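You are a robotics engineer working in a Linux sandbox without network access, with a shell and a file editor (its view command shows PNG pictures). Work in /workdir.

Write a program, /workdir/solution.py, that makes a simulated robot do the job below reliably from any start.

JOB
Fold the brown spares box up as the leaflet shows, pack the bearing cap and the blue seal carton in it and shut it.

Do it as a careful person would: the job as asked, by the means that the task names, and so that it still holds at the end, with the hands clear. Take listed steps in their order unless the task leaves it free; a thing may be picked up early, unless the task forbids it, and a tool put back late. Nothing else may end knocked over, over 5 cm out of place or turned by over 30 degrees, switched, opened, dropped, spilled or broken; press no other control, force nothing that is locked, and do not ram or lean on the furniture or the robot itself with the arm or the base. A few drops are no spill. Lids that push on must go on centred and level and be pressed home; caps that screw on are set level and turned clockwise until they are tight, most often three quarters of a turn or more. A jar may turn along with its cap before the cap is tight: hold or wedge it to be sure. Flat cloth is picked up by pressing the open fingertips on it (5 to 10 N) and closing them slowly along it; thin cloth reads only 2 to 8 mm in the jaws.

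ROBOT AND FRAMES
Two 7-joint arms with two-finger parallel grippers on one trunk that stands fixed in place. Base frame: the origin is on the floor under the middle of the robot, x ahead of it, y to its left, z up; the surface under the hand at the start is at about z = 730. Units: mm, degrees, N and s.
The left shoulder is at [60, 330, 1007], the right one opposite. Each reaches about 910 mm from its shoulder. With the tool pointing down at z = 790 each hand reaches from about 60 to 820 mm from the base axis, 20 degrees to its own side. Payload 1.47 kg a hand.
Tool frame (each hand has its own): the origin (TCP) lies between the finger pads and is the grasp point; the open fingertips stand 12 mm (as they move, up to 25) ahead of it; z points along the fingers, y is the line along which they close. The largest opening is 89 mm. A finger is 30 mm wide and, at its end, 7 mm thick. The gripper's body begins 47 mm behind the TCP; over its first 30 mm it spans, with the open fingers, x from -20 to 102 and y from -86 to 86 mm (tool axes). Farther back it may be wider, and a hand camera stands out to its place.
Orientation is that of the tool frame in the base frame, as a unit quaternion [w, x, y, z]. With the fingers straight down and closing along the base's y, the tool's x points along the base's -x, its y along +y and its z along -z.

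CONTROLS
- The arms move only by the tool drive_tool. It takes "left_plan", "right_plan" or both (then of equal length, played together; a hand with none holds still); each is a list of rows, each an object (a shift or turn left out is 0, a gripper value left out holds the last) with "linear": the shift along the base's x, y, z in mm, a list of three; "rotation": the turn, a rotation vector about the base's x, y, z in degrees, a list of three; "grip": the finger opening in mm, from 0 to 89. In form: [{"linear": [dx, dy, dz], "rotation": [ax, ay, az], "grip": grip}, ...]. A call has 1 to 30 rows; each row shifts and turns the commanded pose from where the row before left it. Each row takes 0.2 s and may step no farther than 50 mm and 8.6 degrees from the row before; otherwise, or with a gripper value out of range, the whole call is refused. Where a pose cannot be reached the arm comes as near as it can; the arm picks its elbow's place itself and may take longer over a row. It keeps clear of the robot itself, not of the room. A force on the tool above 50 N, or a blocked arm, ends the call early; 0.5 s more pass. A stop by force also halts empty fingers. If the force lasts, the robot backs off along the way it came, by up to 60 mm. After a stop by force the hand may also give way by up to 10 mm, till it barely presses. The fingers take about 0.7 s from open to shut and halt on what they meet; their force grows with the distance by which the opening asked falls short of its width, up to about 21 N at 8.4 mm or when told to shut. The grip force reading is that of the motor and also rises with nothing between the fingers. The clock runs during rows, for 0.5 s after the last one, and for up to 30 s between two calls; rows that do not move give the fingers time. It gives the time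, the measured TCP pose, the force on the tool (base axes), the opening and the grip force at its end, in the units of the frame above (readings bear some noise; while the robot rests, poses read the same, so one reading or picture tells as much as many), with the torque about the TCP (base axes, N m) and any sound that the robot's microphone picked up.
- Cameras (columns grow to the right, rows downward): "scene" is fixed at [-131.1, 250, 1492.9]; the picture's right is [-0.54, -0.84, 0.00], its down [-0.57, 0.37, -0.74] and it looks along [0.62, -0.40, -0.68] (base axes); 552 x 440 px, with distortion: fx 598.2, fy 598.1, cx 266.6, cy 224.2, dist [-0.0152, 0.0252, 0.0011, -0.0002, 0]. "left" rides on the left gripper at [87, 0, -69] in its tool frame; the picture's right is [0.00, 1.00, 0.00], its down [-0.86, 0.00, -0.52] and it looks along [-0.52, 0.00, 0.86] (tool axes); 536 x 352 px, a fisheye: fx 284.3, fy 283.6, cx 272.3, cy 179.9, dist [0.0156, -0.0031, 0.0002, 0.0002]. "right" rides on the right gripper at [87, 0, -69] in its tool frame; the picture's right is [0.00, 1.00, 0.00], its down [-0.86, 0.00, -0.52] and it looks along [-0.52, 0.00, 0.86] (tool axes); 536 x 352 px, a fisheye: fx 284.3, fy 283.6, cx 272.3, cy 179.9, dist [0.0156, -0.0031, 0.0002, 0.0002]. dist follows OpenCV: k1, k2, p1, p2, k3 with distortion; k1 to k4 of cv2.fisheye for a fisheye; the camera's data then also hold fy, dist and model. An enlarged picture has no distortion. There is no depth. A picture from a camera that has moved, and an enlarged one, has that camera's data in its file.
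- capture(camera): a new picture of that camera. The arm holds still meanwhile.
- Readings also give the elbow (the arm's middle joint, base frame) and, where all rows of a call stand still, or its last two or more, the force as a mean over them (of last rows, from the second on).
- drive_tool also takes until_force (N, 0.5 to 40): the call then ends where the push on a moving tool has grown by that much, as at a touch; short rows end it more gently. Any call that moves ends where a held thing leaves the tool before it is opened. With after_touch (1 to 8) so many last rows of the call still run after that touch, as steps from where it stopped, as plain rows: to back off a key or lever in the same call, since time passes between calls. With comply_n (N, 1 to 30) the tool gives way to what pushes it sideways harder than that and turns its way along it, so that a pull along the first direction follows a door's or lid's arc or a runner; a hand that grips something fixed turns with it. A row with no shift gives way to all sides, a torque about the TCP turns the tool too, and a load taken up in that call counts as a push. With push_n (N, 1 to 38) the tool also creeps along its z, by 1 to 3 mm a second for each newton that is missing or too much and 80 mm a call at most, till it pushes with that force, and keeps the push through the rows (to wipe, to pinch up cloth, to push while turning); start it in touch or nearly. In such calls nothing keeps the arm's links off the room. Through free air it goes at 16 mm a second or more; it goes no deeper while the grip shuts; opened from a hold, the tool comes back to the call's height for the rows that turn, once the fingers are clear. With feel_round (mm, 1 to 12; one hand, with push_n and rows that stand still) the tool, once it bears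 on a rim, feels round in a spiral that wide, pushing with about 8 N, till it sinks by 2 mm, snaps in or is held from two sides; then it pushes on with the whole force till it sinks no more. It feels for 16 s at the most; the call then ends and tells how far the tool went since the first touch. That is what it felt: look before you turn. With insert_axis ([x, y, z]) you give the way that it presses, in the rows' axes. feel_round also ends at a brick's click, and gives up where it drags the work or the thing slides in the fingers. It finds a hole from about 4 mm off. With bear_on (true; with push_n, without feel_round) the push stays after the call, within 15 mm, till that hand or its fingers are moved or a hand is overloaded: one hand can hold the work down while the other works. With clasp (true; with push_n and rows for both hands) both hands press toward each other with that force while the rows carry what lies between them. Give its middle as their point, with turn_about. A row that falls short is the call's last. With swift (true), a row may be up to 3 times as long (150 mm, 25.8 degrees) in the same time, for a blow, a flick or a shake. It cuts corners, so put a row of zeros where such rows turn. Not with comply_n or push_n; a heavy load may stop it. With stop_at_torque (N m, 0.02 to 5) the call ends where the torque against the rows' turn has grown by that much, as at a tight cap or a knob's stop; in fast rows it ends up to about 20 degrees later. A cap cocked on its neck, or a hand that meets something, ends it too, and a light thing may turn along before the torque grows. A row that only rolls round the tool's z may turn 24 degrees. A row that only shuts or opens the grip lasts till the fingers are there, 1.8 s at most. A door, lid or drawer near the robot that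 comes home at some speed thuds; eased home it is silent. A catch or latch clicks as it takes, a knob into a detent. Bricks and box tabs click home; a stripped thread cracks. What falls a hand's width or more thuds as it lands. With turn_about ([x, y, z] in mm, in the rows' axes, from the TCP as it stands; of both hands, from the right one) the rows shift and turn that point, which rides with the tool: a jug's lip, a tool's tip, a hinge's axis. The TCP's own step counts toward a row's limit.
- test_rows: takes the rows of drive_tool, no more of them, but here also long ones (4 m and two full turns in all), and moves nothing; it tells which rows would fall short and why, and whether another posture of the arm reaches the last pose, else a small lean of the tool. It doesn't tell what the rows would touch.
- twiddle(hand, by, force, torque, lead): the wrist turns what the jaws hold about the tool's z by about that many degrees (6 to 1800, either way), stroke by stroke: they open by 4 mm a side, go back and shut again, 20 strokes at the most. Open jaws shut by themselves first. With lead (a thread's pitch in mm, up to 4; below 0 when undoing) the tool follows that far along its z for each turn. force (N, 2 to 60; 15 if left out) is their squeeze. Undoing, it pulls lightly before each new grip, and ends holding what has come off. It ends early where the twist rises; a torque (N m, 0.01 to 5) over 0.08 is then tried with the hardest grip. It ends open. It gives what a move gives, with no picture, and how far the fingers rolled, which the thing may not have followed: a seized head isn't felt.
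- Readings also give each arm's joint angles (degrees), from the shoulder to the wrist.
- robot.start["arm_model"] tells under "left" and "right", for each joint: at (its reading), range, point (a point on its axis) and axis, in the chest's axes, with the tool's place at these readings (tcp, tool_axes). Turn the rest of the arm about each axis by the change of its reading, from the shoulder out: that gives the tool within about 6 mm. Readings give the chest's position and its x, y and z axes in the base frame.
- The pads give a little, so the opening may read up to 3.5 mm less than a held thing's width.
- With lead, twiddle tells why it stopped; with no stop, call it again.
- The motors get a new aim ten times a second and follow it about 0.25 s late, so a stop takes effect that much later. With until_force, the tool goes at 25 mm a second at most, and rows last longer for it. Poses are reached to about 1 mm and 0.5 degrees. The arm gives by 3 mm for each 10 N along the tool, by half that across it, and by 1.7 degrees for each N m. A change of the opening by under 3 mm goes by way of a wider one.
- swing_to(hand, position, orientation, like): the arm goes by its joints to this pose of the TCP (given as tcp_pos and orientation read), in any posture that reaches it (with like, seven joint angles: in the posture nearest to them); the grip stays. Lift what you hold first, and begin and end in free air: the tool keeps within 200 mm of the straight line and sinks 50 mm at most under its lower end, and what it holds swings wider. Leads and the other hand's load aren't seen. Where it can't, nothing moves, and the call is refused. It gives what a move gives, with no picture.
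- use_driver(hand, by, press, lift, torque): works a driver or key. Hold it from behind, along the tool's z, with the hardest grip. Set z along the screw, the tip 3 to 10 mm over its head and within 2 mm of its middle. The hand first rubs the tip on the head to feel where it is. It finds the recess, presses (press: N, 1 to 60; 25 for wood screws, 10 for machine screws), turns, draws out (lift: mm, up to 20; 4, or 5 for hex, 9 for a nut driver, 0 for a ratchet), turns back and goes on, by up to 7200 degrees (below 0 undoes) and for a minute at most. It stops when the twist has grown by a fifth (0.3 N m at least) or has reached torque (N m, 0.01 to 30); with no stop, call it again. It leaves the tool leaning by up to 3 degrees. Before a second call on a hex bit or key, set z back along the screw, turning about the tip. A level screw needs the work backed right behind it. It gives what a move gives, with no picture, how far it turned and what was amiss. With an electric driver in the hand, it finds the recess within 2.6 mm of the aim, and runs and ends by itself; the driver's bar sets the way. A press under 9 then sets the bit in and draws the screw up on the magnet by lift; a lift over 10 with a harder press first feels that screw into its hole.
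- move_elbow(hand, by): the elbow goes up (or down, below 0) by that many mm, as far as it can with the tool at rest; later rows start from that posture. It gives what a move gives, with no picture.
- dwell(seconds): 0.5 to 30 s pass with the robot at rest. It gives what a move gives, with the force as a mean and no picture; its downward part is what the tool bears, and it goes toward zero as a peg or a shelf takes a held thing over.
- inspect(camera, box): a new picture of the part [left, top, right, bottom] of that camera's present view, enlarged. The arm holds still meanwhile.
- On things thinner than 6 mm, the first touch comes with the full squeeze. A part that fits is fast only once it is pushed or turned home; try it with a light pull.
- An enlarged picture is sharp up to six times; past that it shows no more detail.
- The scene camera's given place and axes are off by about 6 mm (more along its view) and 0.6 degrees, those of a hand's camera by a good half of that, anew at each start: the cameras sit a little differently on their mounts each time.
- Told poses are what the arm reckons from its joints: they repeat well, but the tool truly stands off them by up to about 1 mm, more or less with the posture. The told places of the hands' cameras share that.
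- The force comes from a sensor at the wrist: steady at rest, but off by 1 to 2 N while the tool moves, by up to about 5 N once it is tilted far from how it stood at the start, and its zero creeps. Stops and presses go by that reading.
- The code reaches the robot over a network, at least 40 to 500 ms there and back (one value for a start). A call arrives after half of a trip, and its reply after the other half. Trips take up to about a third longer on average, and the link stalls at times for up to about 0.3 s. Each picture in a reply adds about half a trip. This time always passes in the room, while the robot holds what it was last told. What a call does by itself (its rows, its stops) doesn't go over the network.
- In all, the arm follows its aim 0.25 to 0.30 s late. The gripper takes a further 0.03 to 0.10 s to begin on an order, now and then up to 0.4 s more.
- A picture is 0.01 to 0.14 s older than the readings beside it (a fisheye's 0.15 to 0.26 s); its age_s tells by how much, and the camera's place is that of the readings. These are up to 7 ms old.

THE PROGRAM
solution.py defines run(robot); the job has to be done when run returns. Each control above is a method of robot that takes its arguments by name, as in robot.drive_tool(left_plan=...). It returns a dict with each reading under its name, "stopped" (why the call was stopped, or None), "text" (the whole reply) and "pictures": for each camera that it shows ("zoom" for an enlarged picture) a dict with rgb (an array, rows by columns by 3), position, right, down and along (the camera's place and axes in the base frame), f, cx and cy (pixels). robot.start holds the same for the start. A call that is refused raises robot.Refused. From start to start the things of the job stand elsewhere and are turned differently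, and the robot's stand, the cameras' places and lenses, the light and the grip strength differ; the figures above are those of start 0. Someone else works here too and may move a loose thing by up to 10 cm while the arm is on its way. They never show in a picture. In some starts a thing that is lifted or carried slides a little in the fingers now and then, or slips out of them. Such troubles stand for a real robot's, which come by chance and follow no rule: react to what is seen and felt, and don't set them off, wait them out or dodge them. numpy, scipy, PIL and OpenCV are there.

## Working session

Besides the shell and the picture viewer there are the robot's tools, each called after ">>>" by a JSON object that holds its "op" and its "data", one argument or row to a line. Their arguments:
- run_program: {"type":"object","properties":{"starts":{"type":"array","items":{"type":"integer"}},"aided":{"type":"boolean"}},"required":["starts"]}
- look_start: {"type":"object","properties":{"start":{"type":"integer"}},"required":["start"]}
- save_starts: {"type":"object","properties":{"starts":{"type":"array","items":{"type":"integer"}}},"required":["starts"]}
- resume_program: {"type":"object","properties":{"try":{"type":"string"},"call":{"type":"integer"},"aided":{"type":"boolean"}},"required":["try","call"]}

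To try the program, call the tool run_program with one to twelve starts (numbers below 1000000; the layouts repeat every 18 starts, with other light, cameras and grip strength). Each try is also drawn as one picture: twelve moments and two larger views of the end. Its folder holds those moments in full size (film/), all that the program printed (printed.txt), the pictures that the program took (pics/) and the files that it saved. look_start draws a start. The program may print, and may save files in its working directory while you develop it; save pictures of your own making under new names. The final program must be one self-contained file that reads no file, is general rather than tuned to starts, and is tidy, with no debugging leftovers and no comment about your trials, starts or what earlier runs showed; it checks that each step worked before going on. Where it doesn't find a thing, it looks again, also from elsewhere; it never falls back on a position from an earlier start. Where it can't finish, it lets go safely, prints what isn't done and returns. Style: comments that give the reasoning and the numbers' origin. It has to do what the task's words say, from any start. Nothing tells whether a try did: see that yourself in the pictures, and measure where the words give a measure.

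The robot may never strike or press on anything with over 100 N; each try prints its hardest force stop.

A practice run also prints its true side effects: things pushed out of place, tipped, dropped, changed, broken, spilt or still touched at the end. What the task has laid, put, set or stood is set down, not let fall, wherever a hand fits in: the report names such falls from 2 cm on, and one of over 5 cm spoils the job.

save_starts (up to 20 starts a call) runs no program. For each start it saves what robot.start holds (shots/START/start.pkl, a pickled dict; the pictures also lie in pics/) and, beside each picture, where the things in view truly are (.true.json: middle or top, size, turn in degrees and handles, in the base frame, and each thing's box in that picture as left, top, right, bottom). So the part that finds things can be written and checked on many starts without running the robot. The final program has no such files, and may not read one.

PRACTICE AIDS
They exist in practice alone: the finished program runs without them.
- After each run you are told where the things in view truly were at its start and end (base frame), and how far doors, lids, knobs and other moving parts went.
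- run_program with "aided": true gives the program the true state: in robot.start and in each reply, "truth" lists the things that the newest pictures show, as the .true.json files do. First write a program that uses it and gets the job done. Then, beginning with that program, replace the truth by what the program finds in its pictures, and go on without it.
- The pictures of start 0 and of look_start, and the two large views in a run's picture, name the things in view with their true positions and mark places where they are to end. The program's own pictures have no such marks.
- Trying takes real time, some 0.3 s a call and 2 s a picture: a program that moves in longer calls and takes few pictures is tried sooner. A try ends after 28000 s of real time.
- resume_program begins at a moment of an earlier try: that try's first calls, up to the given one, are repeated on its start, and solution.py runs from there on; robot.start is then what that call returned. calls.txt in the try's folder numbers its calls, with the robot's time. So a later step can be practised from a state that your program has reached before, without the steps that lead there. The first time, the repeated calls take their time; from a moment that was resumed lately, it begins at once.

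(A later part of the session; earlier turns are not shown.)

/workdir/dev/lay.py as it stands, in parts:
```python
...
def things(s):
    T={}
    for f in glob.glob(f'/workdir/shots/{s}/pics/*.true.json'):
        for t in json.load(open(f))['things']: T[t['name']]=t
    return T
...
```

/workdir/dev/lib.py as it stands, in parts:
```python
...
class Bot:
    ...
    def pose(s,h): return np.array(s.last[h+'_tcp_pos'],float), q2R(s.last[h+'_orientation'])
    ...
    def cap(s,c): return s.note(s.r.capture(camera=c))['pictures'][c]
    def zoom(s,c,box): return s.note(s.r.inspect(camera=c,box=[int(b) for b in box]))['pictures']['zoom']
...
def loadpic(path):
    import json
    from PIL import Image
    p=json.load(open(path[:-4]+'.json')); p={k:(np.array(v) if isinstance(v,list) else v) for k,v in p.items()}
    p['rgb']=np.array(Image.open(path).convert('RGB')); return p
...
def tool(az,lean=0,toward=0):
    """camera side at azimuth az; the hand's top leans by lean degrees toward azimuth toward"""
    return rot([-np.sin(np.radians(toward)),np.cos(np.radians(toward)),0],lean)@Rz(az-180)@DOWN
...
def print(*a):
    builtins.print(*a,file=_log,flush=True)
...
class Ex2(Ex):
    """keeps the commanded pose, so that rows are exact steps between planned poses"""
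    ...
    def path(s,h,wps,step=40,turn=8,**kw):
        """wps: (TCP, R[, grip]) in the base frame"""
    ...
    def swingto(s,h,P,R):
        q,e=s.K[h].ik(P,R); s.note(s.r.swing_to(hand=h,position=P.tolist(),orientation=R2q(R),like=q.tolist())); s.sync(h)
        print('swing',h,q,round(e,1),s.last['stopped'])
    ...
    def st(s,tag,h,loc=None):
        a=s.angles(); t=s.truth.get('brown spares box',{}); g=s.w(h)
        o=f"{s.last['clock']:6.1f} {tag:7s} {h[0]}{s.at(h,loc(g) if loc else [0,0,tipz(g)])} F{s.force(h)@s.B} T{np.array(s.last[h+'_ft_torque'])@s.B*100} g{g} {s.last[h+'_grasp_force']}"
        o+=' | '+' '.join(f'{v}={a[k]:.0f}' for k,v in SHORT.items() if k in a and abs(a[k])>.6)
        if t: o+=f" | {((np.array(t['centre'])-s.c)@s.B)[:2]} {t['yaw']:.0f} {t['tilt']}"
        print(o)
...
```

```bash
cd /workdir; cat dev/steps.py; cat solution.py
```

```text
import sys; sys.path.insert(0,'/workdir/dev')
from lib import *
def scoop(b,h,name,y,camside,sg,back=20,N=8,g=75,swing=True,Lr=None,trace=False,tries=3,lift=7.5,chain=False):
    L=hingeframe(b,name); print('scoop',name,sg,back); al=3.2; l1,l2,yw=5,13,4.5; Lr=Lr or L
    RR=lambda lean,al,yaw=0: Rz(yaw*sg*camside)@Ry(-al)@tool(90*camside,lean*sg,-90*camside)
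    f=1 if RR(0,0)[0,1]<0 else -1
    A=np.array([-15*sg,f*g/2,tipz(g)-.5]); Bc=A*[-1,1,1]; R=RR(l1,al,yw); locA=lambda w:A+[0,f*(w-g)/2,0]; y0=y-15*sg*camside
    R2=RR(-l2,al+3,yw); dB=R2@(Bc-A); C=Bc+np.array([0,0,-1])*(dB[2]/R2[2,2]); locC=lambda w:C+[0,f*(w-g)/2,0]; y1=y0+(R2@(C-A))[1]
    if swing: b.swingto(h,*b.P([-L+9,y0,130],R,A))
    b.path(h,[(*b.P([-L+9,y0,130],R,A),g),b.P([-L+9,y0,9],R,A)],step=30); F0=b.force(h)
    b.shift(h,[0,0,-10],step=2,until_force=2); ztop=b.at(h,A)[2]; x=-L
    for k in range(tries):
        b.path(h,[b.P([x-5,y0,ztop+4],R,A),b.P([x-5,y0,ztop+1],R,A)])
        r=b.shift(h,[0,0,-4.5],step=2,until_force=2); zt=b.at(h,A)[2]; print('top',round(ztop,1),'table',round(zt,1),bool(r['stopped']))
        if not r['stopped']: b.shift(h,[0,0,ztop-2.5-zt]); zt=ztop-2.5; b.st('level',h,locA)
        for j in range(3):
            b.shift(h,[12,0,0],step=2,until_force=3); e=b.at(h,locA(b.w(h))); b.st('edge',h,locA)
            if e[0]>-L-1.5: break
            b.shift(h,[0,0,.6])
        F=(b.force(h)-F0)@b.B; pre=N+F[0]; x=e[0]; dz=0
        P=lambda z,y: np.array([e[0]+pre+z*z/2/Lr,y,zt+z+dz])
        x0=e[0]+Lr
        def pose(t,g2=g):
            r=Lr-(np.interp(t,[10,25,50],[pre,pre+4,18]) if chain else np.interp(t,[20,35,60],[pre,pre*.7,2])); over=np.interp(t,[85,110],[0,1])
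            r-=over*5; n=np.array([-np.sin(np.radians(t)),0,-np.cos(np.radians(t))*-1*-1])
            p=np.array([x0-r*np.cos(np.radians(t)),y1,zt+r*np.sin(np.radians(t))+dz*np.interp(t,[20,50],[1,0])])+over*(np.array([0,0,1.5])+1.5*n)
            return b.P(p,RR(np.interp(t,[25,60],[-l2,0]),np.interp(t,[8,20,60,90],[10,back,back,0]),np.interp(t,[25,60],[-yw,0])),C+over*(Bc-C)+[0,f*(g2-g)/2,tipz(g2)-tipz(g)])+(g2,)
        b.path(h,[b.P(P(-1,y0),R,A)]); b.st('pre',h,locA)
        F=(b.force(h)-F0)@b.B; dz=-(b.at(h,A)[2]-(zt-1)-F[2]/3); print('dz',round(dz,1))
        W=[b.P(P(lift,y0),R2,A),b.P(P(lift,y0),RR(-l2,al+3,0),A),b.P(P(lift,y1),RR(-l2,al+3,-yw),C),b.P(P(12,y1),RR(-l2,al+7,-yw),C),pose(np.degrees(19/Lr))]+([pose(15),pose(20)] if chain else [])+[pose(30),pose(40)]
        if trace:
            for w in W: b.path(h,[w],step=2.5,turn=4); b.st('lift',h,locC)
        else: b.path(h,W,step=2.5,turn=4); b.st('lift',h,locC)
        F=(b.force(h)-F0)@b.B
        if np.hypot(F[0],F[2])>2: break
        b.path(h,[b.P([x-5,y0,30],R,A)])
    return pose,locC
def sweep(b,h,pose,locC,top,dwell=3,back=60):
    b.path(h,[pose(t) for t in np.linspace(46,top,int((top-46)/6))]); b.st(f'th{top:.0f}',h,locC)
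    if dwell: b.note(b.r.dwell(seconds=dwell))
    b.path(h,[pose(t) for t in np.linspace(top,back,9)[1:]]); b.shift(h,[-8,0,0]); b.shift(h,[0,0,80]); b.st('off',h,locC)
def ear(b,h,sx,sy,R,top=170,swing=False):
    b.c,b.B=truthframe(b); H=np.array([sx*103,sy*83.2]); r=36
    def at(t,gap=0,z=14):
        t=np.radians(t); d=np.array([-sx*np.sin(t),sy*np.cos(t)]); n=np.array([sx*np.cos(t),sy*np.sin(t)])
        off=np.clip(n*2.5,-1,1)*[13,16]
        return (*b.P(np.r_[H+r*d+(1.5+gap)*n+off,z],R,[0,0,24.5]),0)
    if swing: b.swingto(h,*at(0,18,130)[:2])
    b.path(h,[at(-40,8,100),at(-40,8)],step=30)
    b.path(h,[at(t) for t in np.linspace(-40,top,17)]); b.st('ear',h)
    b.note(b.r.dwell(seconds=2))
    b.path(h,[at(t) for t in np.linspace(top,85,6)]+[at(85,0,100)]); b.st('off',h)
def letgo(b,h):
    b.sync(h); b.shift(h,[0,0,20],step=7); b.shift(h,[0,0,110]); b.sync(h)
def front1(b,h):
    pose,loc=scoop(b,h,'inner wall',0,1,1,Lr=108,chain=True)
    b.path(h,[pose(t) for t in np.linspace(45,98,8)]); b.st('up',h,loc)
    b.path(h,[pose(t) for t in np.linspace(90,45,6)]); b.shift(h,[-15,0,10]); b.st('off',h,loc)
    b.shift(h,[0,0,60]); b.st('off',h,loc)
def front2(b,h,az=0,trace=True):
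    b.c,b.B=truthframe(b); f=1 if az==0 else -1
    def W(y,z,lean,g,out=0): return (*b.P([0,y,z],tool(az,lean,90),[0,f*(g/2+out),tipz(g)]),g)
    arc=lambda cy,cz,r,t:(cy+r*np.cos(np.radians(t)),cz+r*np.sin(np.radians(t)))
    segs=[[W(175,130,20,56,6),W(165,55,20,56,6)],
      [W(*arc(86.6,1.5,88,t),20,56,6) for t in (45,55,65,75,85)],
      [W(*arc(84,53,37,t),20,56,6) for t in (100,115,130)],
      [W(*arc(82,54,38,t),20,56,o) for t,o in ((145,5),(160,3),(175,1))],
      [W(*arc(80,53,41,t),l,g) for t,l,g in ((188,20,56),(200,18,52))],
      [W(*arc(80,53,41,t),l,g) for t,l,g in ((212,14,47),(225,8,40))],
      [W(58,22,4,32),W(64,21,2,26)],[W(70,20,0,20),W(75,20,0,14)],[W(79,20,0,8)],[W(83.3,20,0,0)]]
    loc=lambda g:[0,f*g/2,tipz(g)]
    for s in segs:
        r=b.path(h,s,step=20 if s is segs[0] else 8); b.st('roll',h,loc); print([ (k,r[k]) for k in r if 'sound' in k or 'hear' in k])
    print(r['text'][:1500])
    b.shift(h,[0,0,0],g=30); b.shift(h,[0,0,100]); b.st('off',h)
def upright(b,h,sx,y,R):
    b.c,b.B=truthframe(b); loc=[0,0,24.5]; P=lambda x,z:(*b.P([sx*x,y,z],R,loc),0)
    b.path(h,[P(142,100),P(142,38)],step=30); b.path(h,[P(112,38)],step=10); b.st('upr',h)
    b.path(h,[P(128,38)],step=6);b.path(h,[P(135,100)],step=30); b.st('off',h)
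def front2(b,h,az=0,trace=True):
    b.c,b.B=truthframe(b); f=1 if az==0 else -1
    def W(y,z,lean,g,out=0): return (*b.P([0,y,z],tool(az,lean,90),[0,f*(g/2+out),tipz(g)]),g)
    arc=lambda cy,cz,r,t:(cy+r*np.cos(np.radians(t)),cz+r*np.sin(np.radians(t)))
    segs=[[W(195,130,20,56,6),W(185,55,20,56,6)],
      [W(*arc(86.6,1.5,90,t),20,56,6) for t in (40,50,60,70,80,90,97)],
      [W(*arc(80,53,39,t),20,56,6) for t in (110,120,130)],
      [W(*arc(79,54,39,t),20,56,o) for t,o in ((145,5),(160,3))],
      [W(*arc(79,54,39,t),20,56,o) for t,o in ((175,1),)],
      [W(*arc(80,53,41,t),l,g) for t,l,g in ((188,20,56),(200,18,52))],
      [W(*arc(80,53,41,t),l,g) for t,l,g in ((212,14,47),(225,8,40))],
      [W(58,22,4,32),W(64,21,2,26)],[W(70,20,0,20),W(75,20,0,14)],[W(79,20,0,8)],[W(83.3,20,0,0)]]
    loc=lambda g:[0,f*g/2,tipz(g)]
    for s in segs:
        r=b.path(h,s,step=20 if s is segs[0] else 8); b.st('roll',h,loc)
        k=[(k,r[k]) for k in r if 'sound' in k or 'hear' in k or 'micro' in k]
        if k: print(k)
    b.shift(h,[0,0,0],g=30); b.shift(h,[0,0,100]); b.st('off',h)
def snd(r):
    k=[(k,r[k]) for k in r if 'sound' in k or 'hear' in k or 'micro' in k]
    if k: print(k)
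def front3(b,h,az=0):
    b.c,b.B=truthframe(b); f=1 if az==0 else -1
    def W(y,z,lean,g,s=1): return (*b.P([0,y,z],tool(az,lean,90),[0,s*f*g/2,tipz(g)]),g)
    arc=lambda cy,cz,r,t:(cy+r*np.cos(np.radians(t)),cz+r*np.sin(np.radians(t)))
    segs=[[W(*arc(86.6,1.5,91,t),l,g,-1) for t,l,g in ((50,20,75),(58,16,68),(65,12,61),(72,8,54),(79,4,47),(86,0,40),(93,0,34))],
      [W(*arc(86,54,39,t),0,g,-1) for t,g in ((108,30),(120,30),(132,30),(144,26),(156,22))],
      [W(*arc(84,54,39,t),0,g,-1) for t,g in ((168,16),(178,10),(184,4),(186,0))],
      [W(43,50,-7,0),W(42,50,-14,0)],
      [W(42,50,-14,g) for g in range(6,61,6)],
      [W(42,50,l,60) for l in (-6,2,10,18)],
      [W(*arc(80,53,41,t),l,g) for t,l,g in ((192,18,56),(202,16,52))],
      [W(*arc(80,53,41,t),l,g) for t,l,g in ((213,12,46),(225,8,40))],
      [W(57,22,4,33),W(63,21,2,27)],[W(69,20,0,21),W(74,20,0,15)],[W(79,20,0,8)],[W(83.3,20,0,0)]]
    loc=lambda g:[0,f*g/2,tipz(g)]; ims=[]
    for s in segs:
        r=b.path(h,s,step=15); b.st('roll',h,loc); snd(r); ims.append(b.cap(h)['rgb'][100:,100:436])
    from PIL import Image
    Image.fromarray(np.vstack([np.hstack(ims[i:i+4]) for i in (0,4,8)])).save('my.png')
    b.shift(h,[0,0,0],g=30); b.shift(h,[0,0,100]); b.st('off',h)

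def sweep2(b,h,pose,locC,top,back=70):
    G=lambda t:np.interp(t,[50,120],[75,25])
    b.path(h,[pose(t,G(t)) for t in np.linspace(48,top,int((top-48)/8))]); b.st(f'th{top:.0f}',h,locC)
    b.path(h,[pose(t,25) for t in np.linspace(top,back,9)[1:]]); b.shift(h,[-8,0,0]); b.shift(h,[0,0,80]); b.st('off',h,locC)
arc=lambda cy,cz,r,t:(cy+r*np.cos(np.radians(t)),cz+r*np.sin(np.radians(t)))
def lid1(b,h):
    b.c,b.B=truthframe(b); L=[0,0,25]
    def G(t,g):
        y,z=arc(-86.6,1.5,214,180-t); u=np.array([np.sin(np.radians(t)),np.cos(np.radians(t))])*14
        return (*b.P([0,y+u[0],z+u[1]],tool(0,t*.75,90),L),g)
    b.swingto(h,*b.P([0,-300,130],tool(0),L))
    b.path(h,[(*b.P([0,-300,100],tool(0),L),45),G(0,45)]); b.path(h,[G(0,0)]); b.st('pinch',h)
    b.path(h,[G(t,0) for t in np.linspace(4,52,10)]); b.st('lift',h)
    b.path(h,[G(t,0) for t in np.linspace(45,22,4)]); b.st('lower',h)
    b.path(h,[G(22,45)]); b.shift(h,[0,10,70]); b.st('off',h)
    W=lambda y,z,l:(*b.P([0,y,z],tool(0,l,-90),L),0)
    b.path(h,[W(-345,170,20),W(-345,8,35),W(-293,8,35)],step=30); b.st('under',h)
    b.path(h,[W(*arc(-86.6,1.5,200,180-t),np.interp(t,[10,50,90],[35,30,10])) for t in np.linspace(5,50,9)]); b.st('up',h)
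    b.path(h,[W(*arc(-86.6,1.5,190,180-t),np.interp(t,[10,50,90],[35,30,10])) for t in np.linspace(56,86,6)]); b.st('up',h)
    b.path(h,[W(*arc(-86.6,52.4,135,t),10) for t in np.linspace(90,55,6)]); b.st('over',h)
    b.path(h,[W(*arc(-86.6,52.4,135,t),10) for t in np.linspace(65,140,8)]); b.st('rest',h)
def horn(b,h,N=12):
    b.c,b.B=truthframe(b); R=tool(90,20,90); loc=[-15,0,25]
    b.path(h,[(*b.P([0,74,110],R,loc),0),b.P([0,74,66],R,loc)],step=25); F0=b.force(h)
    b.shift(h,[0,0,-14],step=2,until_force=3); b.st('horn',h,lambda g:loc); d=np.zeros(3)
    for i in range(3):
        b.note(b.r.drive_tool(**{h+'_plan':[{'linear':(b.B@d).tolist()}]+[{'linear':[0,0,0]}]*5},push_n=N,insert_axis=[0,0,-1],bear_on=True))
        F=(b.force(h)-F0)@b.B; b.st('hold',h,lambda g:loc)
        if abs(F[2]-N)<3 and np.hypot(*F[:2])<2: break
        d=np.array([F[0]/1.5,F[1]/1.5,0])
def lid2(b,h):
    b.c,b.B=truthframe(b); L=[0,0,25]
    W=lambda t,r,l=10:(*b.P([0,*arc(-86.6,52.4,r,t)]+2.5*np.array([0,-np.sin(np.radians(t)),np.cos(np.radians(t))]),tool(0,l,-90),L),0)
    b.path(h,[W(t,np.interp(t,[50,110],[115,130])) for t in np.linspace(135,50,10)]); b.st('shut',h)
    for t in (42,35,28,22,16,10):
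        b.path(h,[W(t,110)]); b.st('shut',h)
    return W
import sys; sys.path.insert(0,'/workdir/dev')
from steps import *
def run(robot):
    b=Ex2(robot); b.cap('scene'); h='right'
    lid1(b,h); b.cap('scene'); b.c,b.B=truthframe(b)
    b.sync('left'); b.shift('left',[0,0,20],step=7); b.shift('left',[0,20,70]); b.sync('left')
    horn(b,'left'); b.cap('scene'); W=lid2(b,h); b.cap('scene'); b.cap('left')
    letgo(b,'left'); b.shift('left',[0,100,0])
    for t in (6,3,0,-2): r=b.path(h,[W(t,110)]); b.st('home',h)
    print(r['text'][-300:])
    b.note(robot.dwell(seconds=3))
    b.path(h,[W(t,110) for t in (5,10,20,30,45)]); b.st('off',h); b.shift(h,[0,-60,80]);b.note(robot.dwell(seconds=5)); b.cap('scene'); b.st('end',h)
```

View /workdir/tmp/sc0.png

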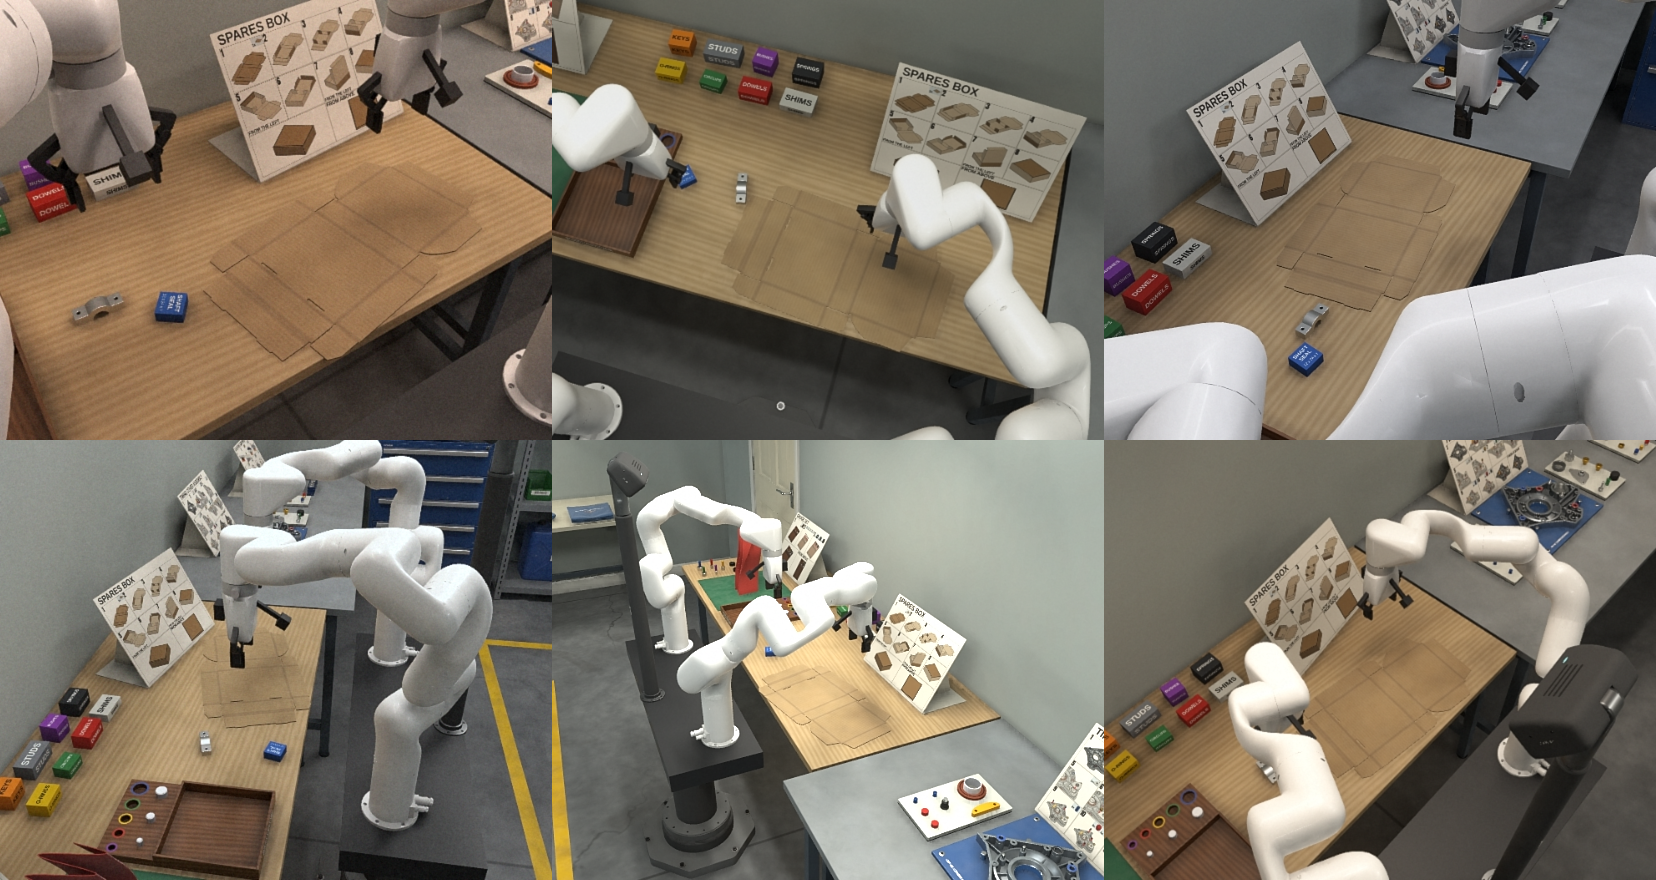

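View /workdir/start0/pics/000_scene.png

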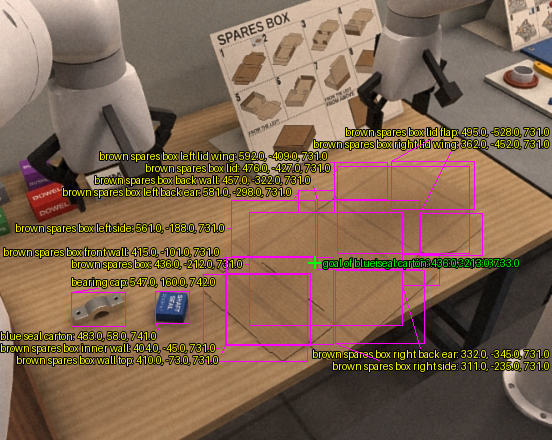

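```bash
cd /workdir; cat dev/lay.py dev/ortho.py dev/grip.py dev/log.sh; ls shots/9 shots/9/pics; cat shots/9/pics/*scene.true.json | head -c 6000; ls runs
```

```text
import json,glob,sys; sys.path.insert(0,'/workdir/dev')
from lib import *
def things(s):
    T={}
    for f in glob.glob(f'/workdir/shots/{s}/pics/*.true.json'):
        for t in json.load(open(f))['things']: T[t['name']]=t
    return T
if __name__=='__main__':
  for s in range(18):
    T=things(s); print(s,[(n[:14],t['centre'][:2],t.get('yaw')) for n,t in T.items() if 'spares box ' not in n and 'centre' in t])
import sys,glob,cv2
sys.path.insert(0,'/workdir/dev')
from lib import *
from PIL import Image
fs=sorted(glob.glob('runs/003_start14/pics/*zoom.png'))
c=np.array([493,-146.3,730.]);B=Rz(-5.0)
S=2.8
ys=np.arange(215,-365,-1/S); xs=np.arange(175,-175,-1/S)
X,Y=np.meshgrid(xs,ys,indexing='ij')
P=c+np.stack([X,Y,np.full_like(X,3)],-1)@B.T
acc=np.zeros(X.shape+(3,));W=np.zeros(X.shape)
for f in fs[:8]:
    p=loadpic(f); uv=project(p,P).astype(np.float32)
    im=cv2.remap(p['rgb'],uv[...,0],uv[...,1],cv2.INTER_CUBIC)
    h,w=p['rgb'].shape[:2]
    wt=np.clip(np.minimum(np.minimum(uv[...,0],w-1-uv[...,0]),np.minimum(uv[...,1],h-1-uv[...,1])),0,None)**6
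    acc+=im*wt[...,None];W+=wt
im=(acc/np.maximum(W,1e-9)[...,None])
im=np.clip((im-60)*1.8,0,255).astype(np.uint8)
for x in range(-150,151,50):
    i=int((175-x)*S); cv2.line(im,(0,i),(15,i),(255,0,0)); cv2.putText(im,str(x),(16,i),0,.4,(255,0,0))
for y in range(-350,201,50):
    j=int((215-y)*S); cv2.line(im,(j,0),(j,15),(255,0,0)); cv2.putText(im,str(y),(j,26),0,.4,(255,0,0))
Image.fromarray(im).save('tmp/a.png')
fs=sorted(glob.glob('runs/003_start14/pics/*.png'))[-8:]
Wd=Image.new('RGB',(536*4,352*2))
for i,f in enumerate(fs): Wd.paste(Image.open(f),(536*(i//2),352*(i%2)))
Wd.save('tmp/b.png')
import sys,glob,cv2
sys.path.insert(0,'/workdir/dev')
from lib import *
from PIL import Image
out=pickle.load(open('runs/004_start14/grip.pkl','rb'))
ims=[]
for name,g,p,R,pic in out:
    S=2.6 if pic['f']<2000 else 4.0
    n=520
    u=(np.arange(n)-n/2)/S; v=(np.arange(n)-n)/S+40
    U,V=np.meshgrid(u,v)
    L=np.stack([0*U,U,V],-1) if name=='front' else np.stack([U+20,0*U,V],-1)
    uv=project(pic,p+L@R.T).astype(np.float32)
    im=cv2.remap(pic['rgb'],uv[...,0],uv[...,1],cv2.INTER_CUBIC)
    im=(255*(im/255)**.55).astype(np.uint8)
    for t in range(-160,101,20):
        i=int((t-40)*S+n); j=int((t-(20 if name!='front' else 0))*S+n/2)
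        cv2.line(im,(0,i),(n,i),(255,0,0) if t==0 else (0,160,0)); cv2.putText(im,str(t),(0,i),0,.4,(255,0,0))
        cv2.line(im,(j,0),(j,n),(255,0,0) if t==0 else (0,160,0)); cv2.putText(im,str(t),(j,12),0,.4,(255,0,0))
    cv2.putText(im,f'{name} {g}',(40,40),0,.7,(0,0,255),2)
    ims.append(im)
ims+= [ims[0]*0]*(12-len(ims))
Image.fromarray(np.vstack([np.hstack(ims[i:i+3]) for i in (0,3)])).save('tmp/a.png')
Image.fromarray(np.vstack([np.hstack(ims[i:i+2]) for i in (6,8)])).save('tmp/b.png')
#!/bin/bash
d=$(ls -d /workdir/runs/* | tail -1)
if [ "$d" == "$(cat /tmp/lastrun 2>/dev/null)" ]; then echo "no new run"; exit; fi
echo $d > /tmp/lastrun; echo $d
cat $d/log.txt | sed 's/ T\[[^]]*\]//' | cut -c1-${1:-150}
shots/9:
pics
start.pkl

shots/9/pics:
000_left.json
000_left.png
000_left.true.json
000_right.json
000_right.png
000_right.true.json
000_scene.json
000_scene.png
000_scene.true.json
{"time_s": 0.0, "things": [{"name": "brown spares box", "centre": [441.0, -4.0, 731.0], "size": [203.0, 173.0, 3.0], "yaw": 171.0, "tilt": 0, "foot_top_z": [730.0, 733.0], "box": [145, 207, 255, 284]}, {"name": "bearing cap", "centre": [689.0, 107.0, 742.0], "size": [80.0, 24.0, 24.0], "yaw": -1.0, "tilt": 0, "foot_top_z": [730.0, 754.0], "box": [250, 169, 281, 188]}, {"name": "brown spares box inside", "top": [441.0, -5.0, 733.0], "size": [176.0, 136.0], "yaw": 171.0}, {"name": "blue seal carton", "centre": [508.0, 283.0, 741.0], "size": [45.0, 45.0, 22.0], "yaw": 109.0, "tilt": 0, "foot_top_z": [730.0, 752.0], "box": [161, 155, 186, 176]}, {"name": "brown spares box back wall", "centre": [423.0, -115.0, 731.0], "moves": "turns", "axis": [-0.99, 0.16, 0.0], "pivot": [427.0, -89.0, 731.0], "now": -0.0, "shut_open": [90.0, 0.0], "box": [165, 256, 263, 303]}, {"name": "brown spares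 box left back ear", "centre": [549.0, -134.0, 731.0], "handles": [[535.0, -154.0, 731.0]], "moves": "turns", "axis": [-0.99, 0.16, 0.0], "pivot": [554.0, -106.0, 731.0], "now": 0.0, "shut_open": [90.0, 0.0], "box": [255, 248, 281, 274]}, {"name": "brown spares box lid", "centre": [406.0, -220.0, 731.0], "moves": "turns", "axis": [-0.99, 0.16, 0.0], "pivot": [419.0, -140.0, 731.0], "now": 0.0, "shut_open": [90.0, 0.0], "box": [172, 273, 294, 369]}, {"name": "brown spares box left side", "centre": [567.0, -24.0, 731.0], "moves": "turns", "axis": [-0.16, -0.99, 0.0], "pivot": [541.0, -20.0, 731.0], "now": 0.0, "shut_open": [90.0, 0.0], "box": [229, 202, 275, 255]}, {"name": "brown spares box left lid wing", "centre": [521.0, -242.0, 731.0], "handles": [[534.0, -256.0, 731.0]], "moves": "turns", "axis": [-0.16, -0.99, 0.0], "pivot": [502.0, -236.0, 731.0], "now": 0.0, "shut_open": [90.0, 0.0], "box": [262, 274, 308, 330]}, {"name": "brown spares box right back ear", "centre": [298.0, -94.0, 731.0], "handles": [[299.0, -116.0, 731.0]], "moves": "turns", "axis": [-0.99, 0.16, 0.0], "pivot": [302.0, -66.0, 731.0], "now": 0.0, "shut_open": [90.0, 0.0], "box": [140, 283, 170, 310]}, {"name": "brown spares box right lid wing", "centre": [290.0, -205.0, 731.0], "handles": [[273.0, -214.0, 731.0]], "moves": "turns", "axis": [0.16, 0.99, 0.0], "pivot": [310.0, -205.0, 731.0], "now": 0.0, "shut_open": [90.0, 0.0], "box": [158, 304, 195, 366]}, {"name": "brown spares box right side", "centre": [315.0, 16.0, 731.0], "moves": "turns", "axis": [0.16, 0.99, 0.0], "pivot": [341.0, 12.0, 731.0], "now": 0.0, "shut_open": [90.0, 0.0], "box": [124, 231, 164, 291]}, {"name": "brown spares box inner wall", "centre": [468.0, 164.0, 731.0], "handles": [[471.0, 181.0, 731.0]], "moves": "turns", "axis":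 [0.99, -0.16, 0.0], "pivot": [464.0, 139.0, 731.0], "now": -0.0, "shut_open": [90.0, 0.0], "box": [139, 182, 219, 214]}, {"name": "brown spares box wall top", "centre": [463.0, 136.0, 731.0], "moves": "turns", "axis": [0.99, -0.16, 0.0], "pivot": [463.0, 132.0, 731.0], "now": -0.0, "shut_open": [90.0, 0.0], "box": [141, 194, 220, 216]}, {"name": "brown spares box front wall", "centre": [459.0, 107.0, 731.0], "moves": "turns", "axis": [0.99, -0.16, 0.0], "pivot": [455.0, 82.0, 731.0], "now": -0.0, "shut_open": [90.0, 0.0], "box": [140, 195, 228, 230]}, {"name": "brown spares box lid flap", "centre": [390.0, -321.0, 731.0], "handles": [[388.0, -335.0, 731.0]], "moves": "turns", "axis": [-0.99, 0.16, 0.0], "pivot": [393.0, -301.0, 731.0], "now": 0.0, "shut_open": [90.0, 0.0], "box": [199, 334, 295, 386]}]}002_start14
003_start14
004_start14
005_start9
006_start9
007_start9
008_start9
009_start9
010_start9
011_start9
012_start9
013_start9
014_start9
015_start9
016_start9
017_start9
018_start9
019_start9
020_start9
021_start9
022_start9
023_start9
024_start9
025_start9
026_start9
027_start9
028_start9
029_start9
030_start9
031_start9
032_start9
033_start9
034_start9
035_start9
036_start9
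037_start9
038_start9
```

```bash
cd /workdir; ls runs/003_start14/pics | head -40; python3 - <<'E'
import sys; sys.path.insert(0,'dev')
from lay import *
import glob
for f in sorted(glob.glob('runs/003_start14/pics/*zoom.png'))[:2]:
    p=loadpic(f); print(p['rgb'].shape,{k:v for k,v in p.items() if k!='rgb'})
for s in range(18):
    T=things(s); st=pickle.load(open(f'shots/{s}/start.pkl','rb'))
    print(s,T['brown spares box']['foot_top_z'],T['brown spares box']['size'],T.get('bearing cap',{}).get('size'),T.get('blue seal carton',{}).get('size'),st['left_tcp_pos'],st['right_tcp_pos'],st['chest position'],[n for n in T if 'spares box' not in n and n not in('bearing cap','blue seal carton')])
print(st.keys()); print(st['arm_model']['left'])
print(st['text'][:1500])
E
```

```text
000_left.json
000_left.png
000_right.json
000_right.png
000_scene.json
000_scene.png
003_zoom.json
003_zoom.png
006_zoom.json
006_zoom.png
008_zoom.json
008_zoom.png
011_zoom.json
011_zoom.png
013_zoom.json
013_zoom.png
015_zoom.json
015_zoom.png
018_zoom.json
018_zoom.png
020_zoom.json
020_zoom.png
024_right.json
024_right.png
025_zoom.json
025_zoom.png
029_right.json
029_right.png
030_zoom.json
030_zoom.png
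033_right.json
033_right.png
034_zoom.json
034_zoom.png
038_right.json
038_right.png
039_zoom.json
039_zoom.png
(536, 536, 3) {'position': array([435.2,  -9.2, 990.1]), 'right': array([ 0.1,  1. , -0. ]), 'down': array([ 1. , -0.1,  0. ]), 'along': array([ 0., -0., -1.]), 'f': 502.8, 'cx': 278.0, 'cy': 332.0, 'age_s': 0.199}
(536, 536, 3) {'position': array([532.6, -17.3, 991.1]), 'right': array([0.1, 1. , 0. ]), 'down': array([ 1. , -0.1,  0. ]), 'along': array([ 0.,  0., -1.]), 'f': 502.8, 'cx': 278.0, 'cy': 332.0, 'age_s': 0.211}
0 [730.0, 733.0] [203.0, 173.0, 3.0] [80.0, 24.0, 24.0] [45.0, 45.0, 22.0] [449.9, 109.1, 1042.3] [466.4, -363.7, 966.7] [-0.1, -0.1, 1007.0] []
1 [730.0, 733.0] [203.0, 173.0, 3.0] [80.0, 24.0, 24.0] [45.0, 45.0, 22.0] [541.5, 303.7, 1003.2] [567.6, -205.6, 970.9] [0.0, 0.0, 1007.0] ['gauge caddy']
2 [730.0, 733.0] [203.0, 173.0, 3.0] [80.0, 24.0, 24.0] [45.0, 45.0, 22.0] [406.6, 529.9, 1052.2] [430.8, -316.5, 1065.3] [-0.1, 0.0, 1007.1] ['gauge caddy']
3 [730.0, 733.0] [203.0, 173.0, 3.0] [80.0, 24.0, 24.0] [45.0, 45.0, 22.0] [412.8, 209.0, 1052.2] [438.1, -151.6, 1071.0] [0.2, 0.0, 1007.0] []
4 [730.0, 733.0] [203.0, 173.0, 3.0] [80.0, 24.0, 24.0] [45.0, 45.0, 22.0] [432.8, 164.8, 997.8] [578.9, -298.3, 966.7] [0.0, 0.1, 1007.1] ['leaflet']
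5 [730.0, 733.0] [203.0, 173.0, 3.0] [80.0, 24.0, 24.0] [45.0, 45.0, 22.0] [433.3, 163.9, 1067.7] [579.3, -322.4, 980.5] [-0.1, 0.0, 1007.2] ['leaflet']
6 [730.0, 733.0] [203.0, 173.0, 3.0] [80.0, 24.0, 24.0] [45.0, 45.0, 22.0] [433.5, 163.0, 1005.0] [433.6, -276.9, 995.5] [-0.0, -0.1, 1006.9] ['leaflet']
7 [730.0, 733.0] [203.0, 173.0, 3.0] [80.0, 24.0, 24.0] [45.0, 45.0, 22.0] [520.7, 117.8, 963.8] [479.0, -342.4, 1034.0] [-0.1, -0.1, 1007.1] ['red stock carton', 'leaflet']
8 [730.0, 733.0] [203.0, 173.0, 3.0] [80.0, 24.0, 24.0] [45.0, 45.0, 22.0] [390.3, 25.5, 1060.8] [464.4, -362.6, 1056.8] [0.1, 0.1, 1007.1] []
9 [730.0, 733.0] [203.0, 173.0, 3.0] [80.0, 24.0, 24.0] [45.0, 45.0, 22.0] [429.2, 247.1, 1039.0] [449.0, -111.6, 993.8] [-0.1, 0.1, 1007.1] []
10 [730.0, 733.0] [203.0, 173.0, 3.0] [80.0, 24.0, 24.0] [45.0, 45.0, 22.0] [512.8, 185.5, 971.1] [481.0, -232.7, 1012.2] [0.1, -0.0, 1007.0] []
11 [730.0, 733.0] [203.0, 173.0, 3.0] [80.0, 24.0, 24.0] [45.0, 45.0, 22.0] [454.4, 451.7, 1003.4] [551.0, -15.2, 977.6] [-0.0, -0.1, 1006.9] ['leaflet', 'gauge caddy']
12 [730.0, 733.0] [203.0, 173.0, 3.0] [80.0, 24.0, 24.0] [45.0, 45.0, 22.0] [421.9, 190.8, 1037.6] [492.2, -309.0, 979.7] [0.0, -0.0, 1007.0] ['leaflet']
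13 [730.0, 733.0] [203.0, 173.0, 3.0] [80.0, 24.0, 24.0] [45.0, 45.0, 22.0] [437.2, 152.9, 1047.5] [535.1, -340.0, 982.9] [0.0, 0.0, 1007.0] []
14 [730.0, 733.0] [203.0, 173.0, 3.0] [80.0, 24.0, 24.0] [45.0, 45.0, 22.0] [425.1, 183.8, 1001.4] [416.7, -201.3, 1053.3] [-0.1, -0.1, 1006.9] ['gauge caddy']
15 [730.0, 733.0] [203.0, 173.0, 3.0] [80.0, 24.0, 24.0] [45.0, 45.0, 22.0] [466.2, 648.8, 994.9] [608.3, -268.2, 971.8] [-0.2, -0.1, 1007.1] ['leaflet', 'gauge caddy']
16 [730.0, 733.0] [203.0, 173.0, 3.0] [80.0, 24.0, 24.0] [45.0, 45.0, 22.0] [424.4, 324.0, 1071.4] [448.0, -116.0, 987.8] [-0.1, -0.0, 1007.0] []
17 [730.0, 733.0] [203.0, 173.0, 3.0] [80.0, 24.0, 24.0] [45.0, 45.0, 22.0] [455.7, 81.2, 985.5] [374.1, -273.2, 1071.4] [0.0, -0.1, 1007.0] ['gauge caddy']
dict_keys(['stopped', 'text', 'clock', 'left_tcp_pos', 'left_orientation', 'left_force', 'left_ft_torque', 'left_gripper_width', 'left_grasp_force', 'left_joint angles', 'left_elbow', 'right_tcp_pos', 'right_orientation', 'right_force', 'right_ft_torque', 'right_gripper_width', 'right_grasp_force', 'right_joint angles', 'right_elbow', 'chest position', 'chest axes', 'pictures', 'arm_model'])
{'at': [28.26, -1.05, 3.9, 115.04, 0.07, 66.01, -147.85], 'range': [[-175.0, 175.0], [-116.0, 118.0], [-175.0, 175.0], [-3.0, 181.0], [-175.0, 175.0], [-95.0, 178.0], [-175.0, 175.0]], 'point': [[60.0, 330.0, 0.0], [60.0, 330.0, 0.0], [55.3, 332.5, 293.0], [99.7, 304.6, 293.9], [391.4, 121.4, 225.4], [391.4, 121.4, 225.4], [455.7, 81.0, 128.4]], 'axis': [[0.0, 0.0, -1.0], [0.4734, 0.8808, 0.0], [0.0161, -0.0087, -0.9998], [0.5322, 0.8466, 0.0012], [-0.7737, 0.4858, 0.4066], [0.5318, 0.8469, 0.0001], [-0.0001, -0.0001, 1.0]], 'slides': [False, False, False, False, False, False, False], 'tcp': [455.7, 81.0, -21.4], 'tool_axes':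 [[-1.0, -0.0005, -0.0001], [-0.0005, 1.0, 0.0001], [0.0001, 0.0001, -1.0]]}
clock: 0.0
left_tcp_pos: [455.7, 81.2, 985.5]
left_orientation: [0.0, 0.0, 1.0, 0.0]
left_force: [0.0, 0.0, 0.0]
left_ft_torque: [0.0, 0.0, 0.0]
left_gripper_width: 88.8
left_grasp_force: 0.1
left_joint angles: [28.3, -1.0, 3.9, 115.0, 0.1, 66.0, -147.8]
left_elbow: [100.0, 304.8, 1301.1]
right_tcp_pos: [374.1, -273.2, 1071.4]
right_orientation: [0.001, 0.001, 1.0, 0.0]
right_force: [0.0, 0.0, 0.0]
right_ft_torque: [0.0, 0.0, 0.0]
right_gripper_width: 88.8
right_grasp_force: 0.0
right_joint angles: [72.7, -47.1, -40.5, 126.5, -28.5, 92.4, -138.7]
right_elbow: [37.1, -518.9, 1236.1]
chest position: [0.0, -0.1, 1007.0]
chest axes: [[1.0, 0.0004, 0.0], [-0.0004, 1.0, 0.0], [0.0, 0.0, 1.0]]
```

```bash
cd /workdir; python3 - <<'E'
from PIL import Image
fs=['runs/003_start14/pics/024_right.png','runs/003_start14/pics/029_right.png','shots/9/pics/000_right.png','shots/2/pics/000_left.png']
W=Image.new('RGB',(536*2,352*2))
for i,f in enumerate(fs): W.paste(Image.open(f),(536*(i%2),352*(i//2)))
W.save('tmp/a.png')
E
```

```text
(no output)
```

View /workdir/tmp/a.png

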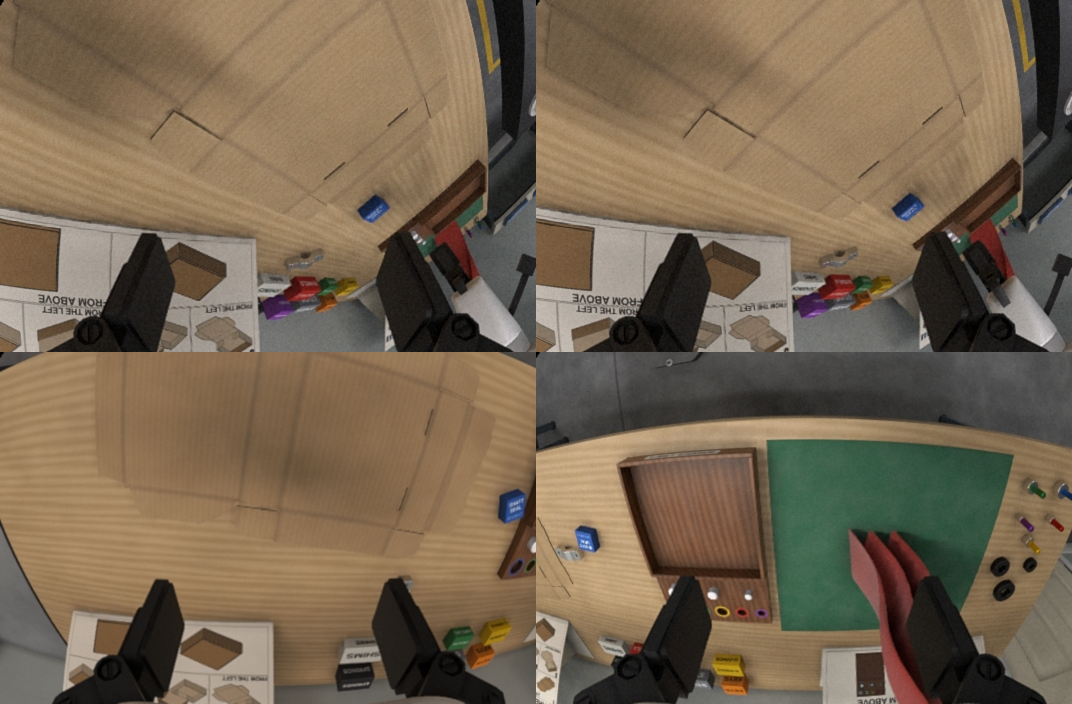

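```bash
cd /workdir; cat > solution.py <<'E'
import sys; sys.path.insert(0,'/workdir/dev')
from lib import *
def run(robot):
    b=Ex2(robot,(np.zeros(3),np.eye(3)))
    def view(h,cam,R):
        b.swingto(h,np.array(cam,float)-R@[87,0,-69],R)
    R=tool(0,31.2,180)
    for h in sorted(('left','right'),key=lambda h:abs(b.pose(h)[0][1])):
        view(h,(520,230 if h=='left' else -220,1200),R)
    b.cap('left'); b.cap('right')
    for box in ((30,20,290,280),(250,20,510,280)): b.zoom('right',box)
    b.zoom('left',(200,20,460,280))
    print(b.last['clock'])
E
```

```text
(no output)
```

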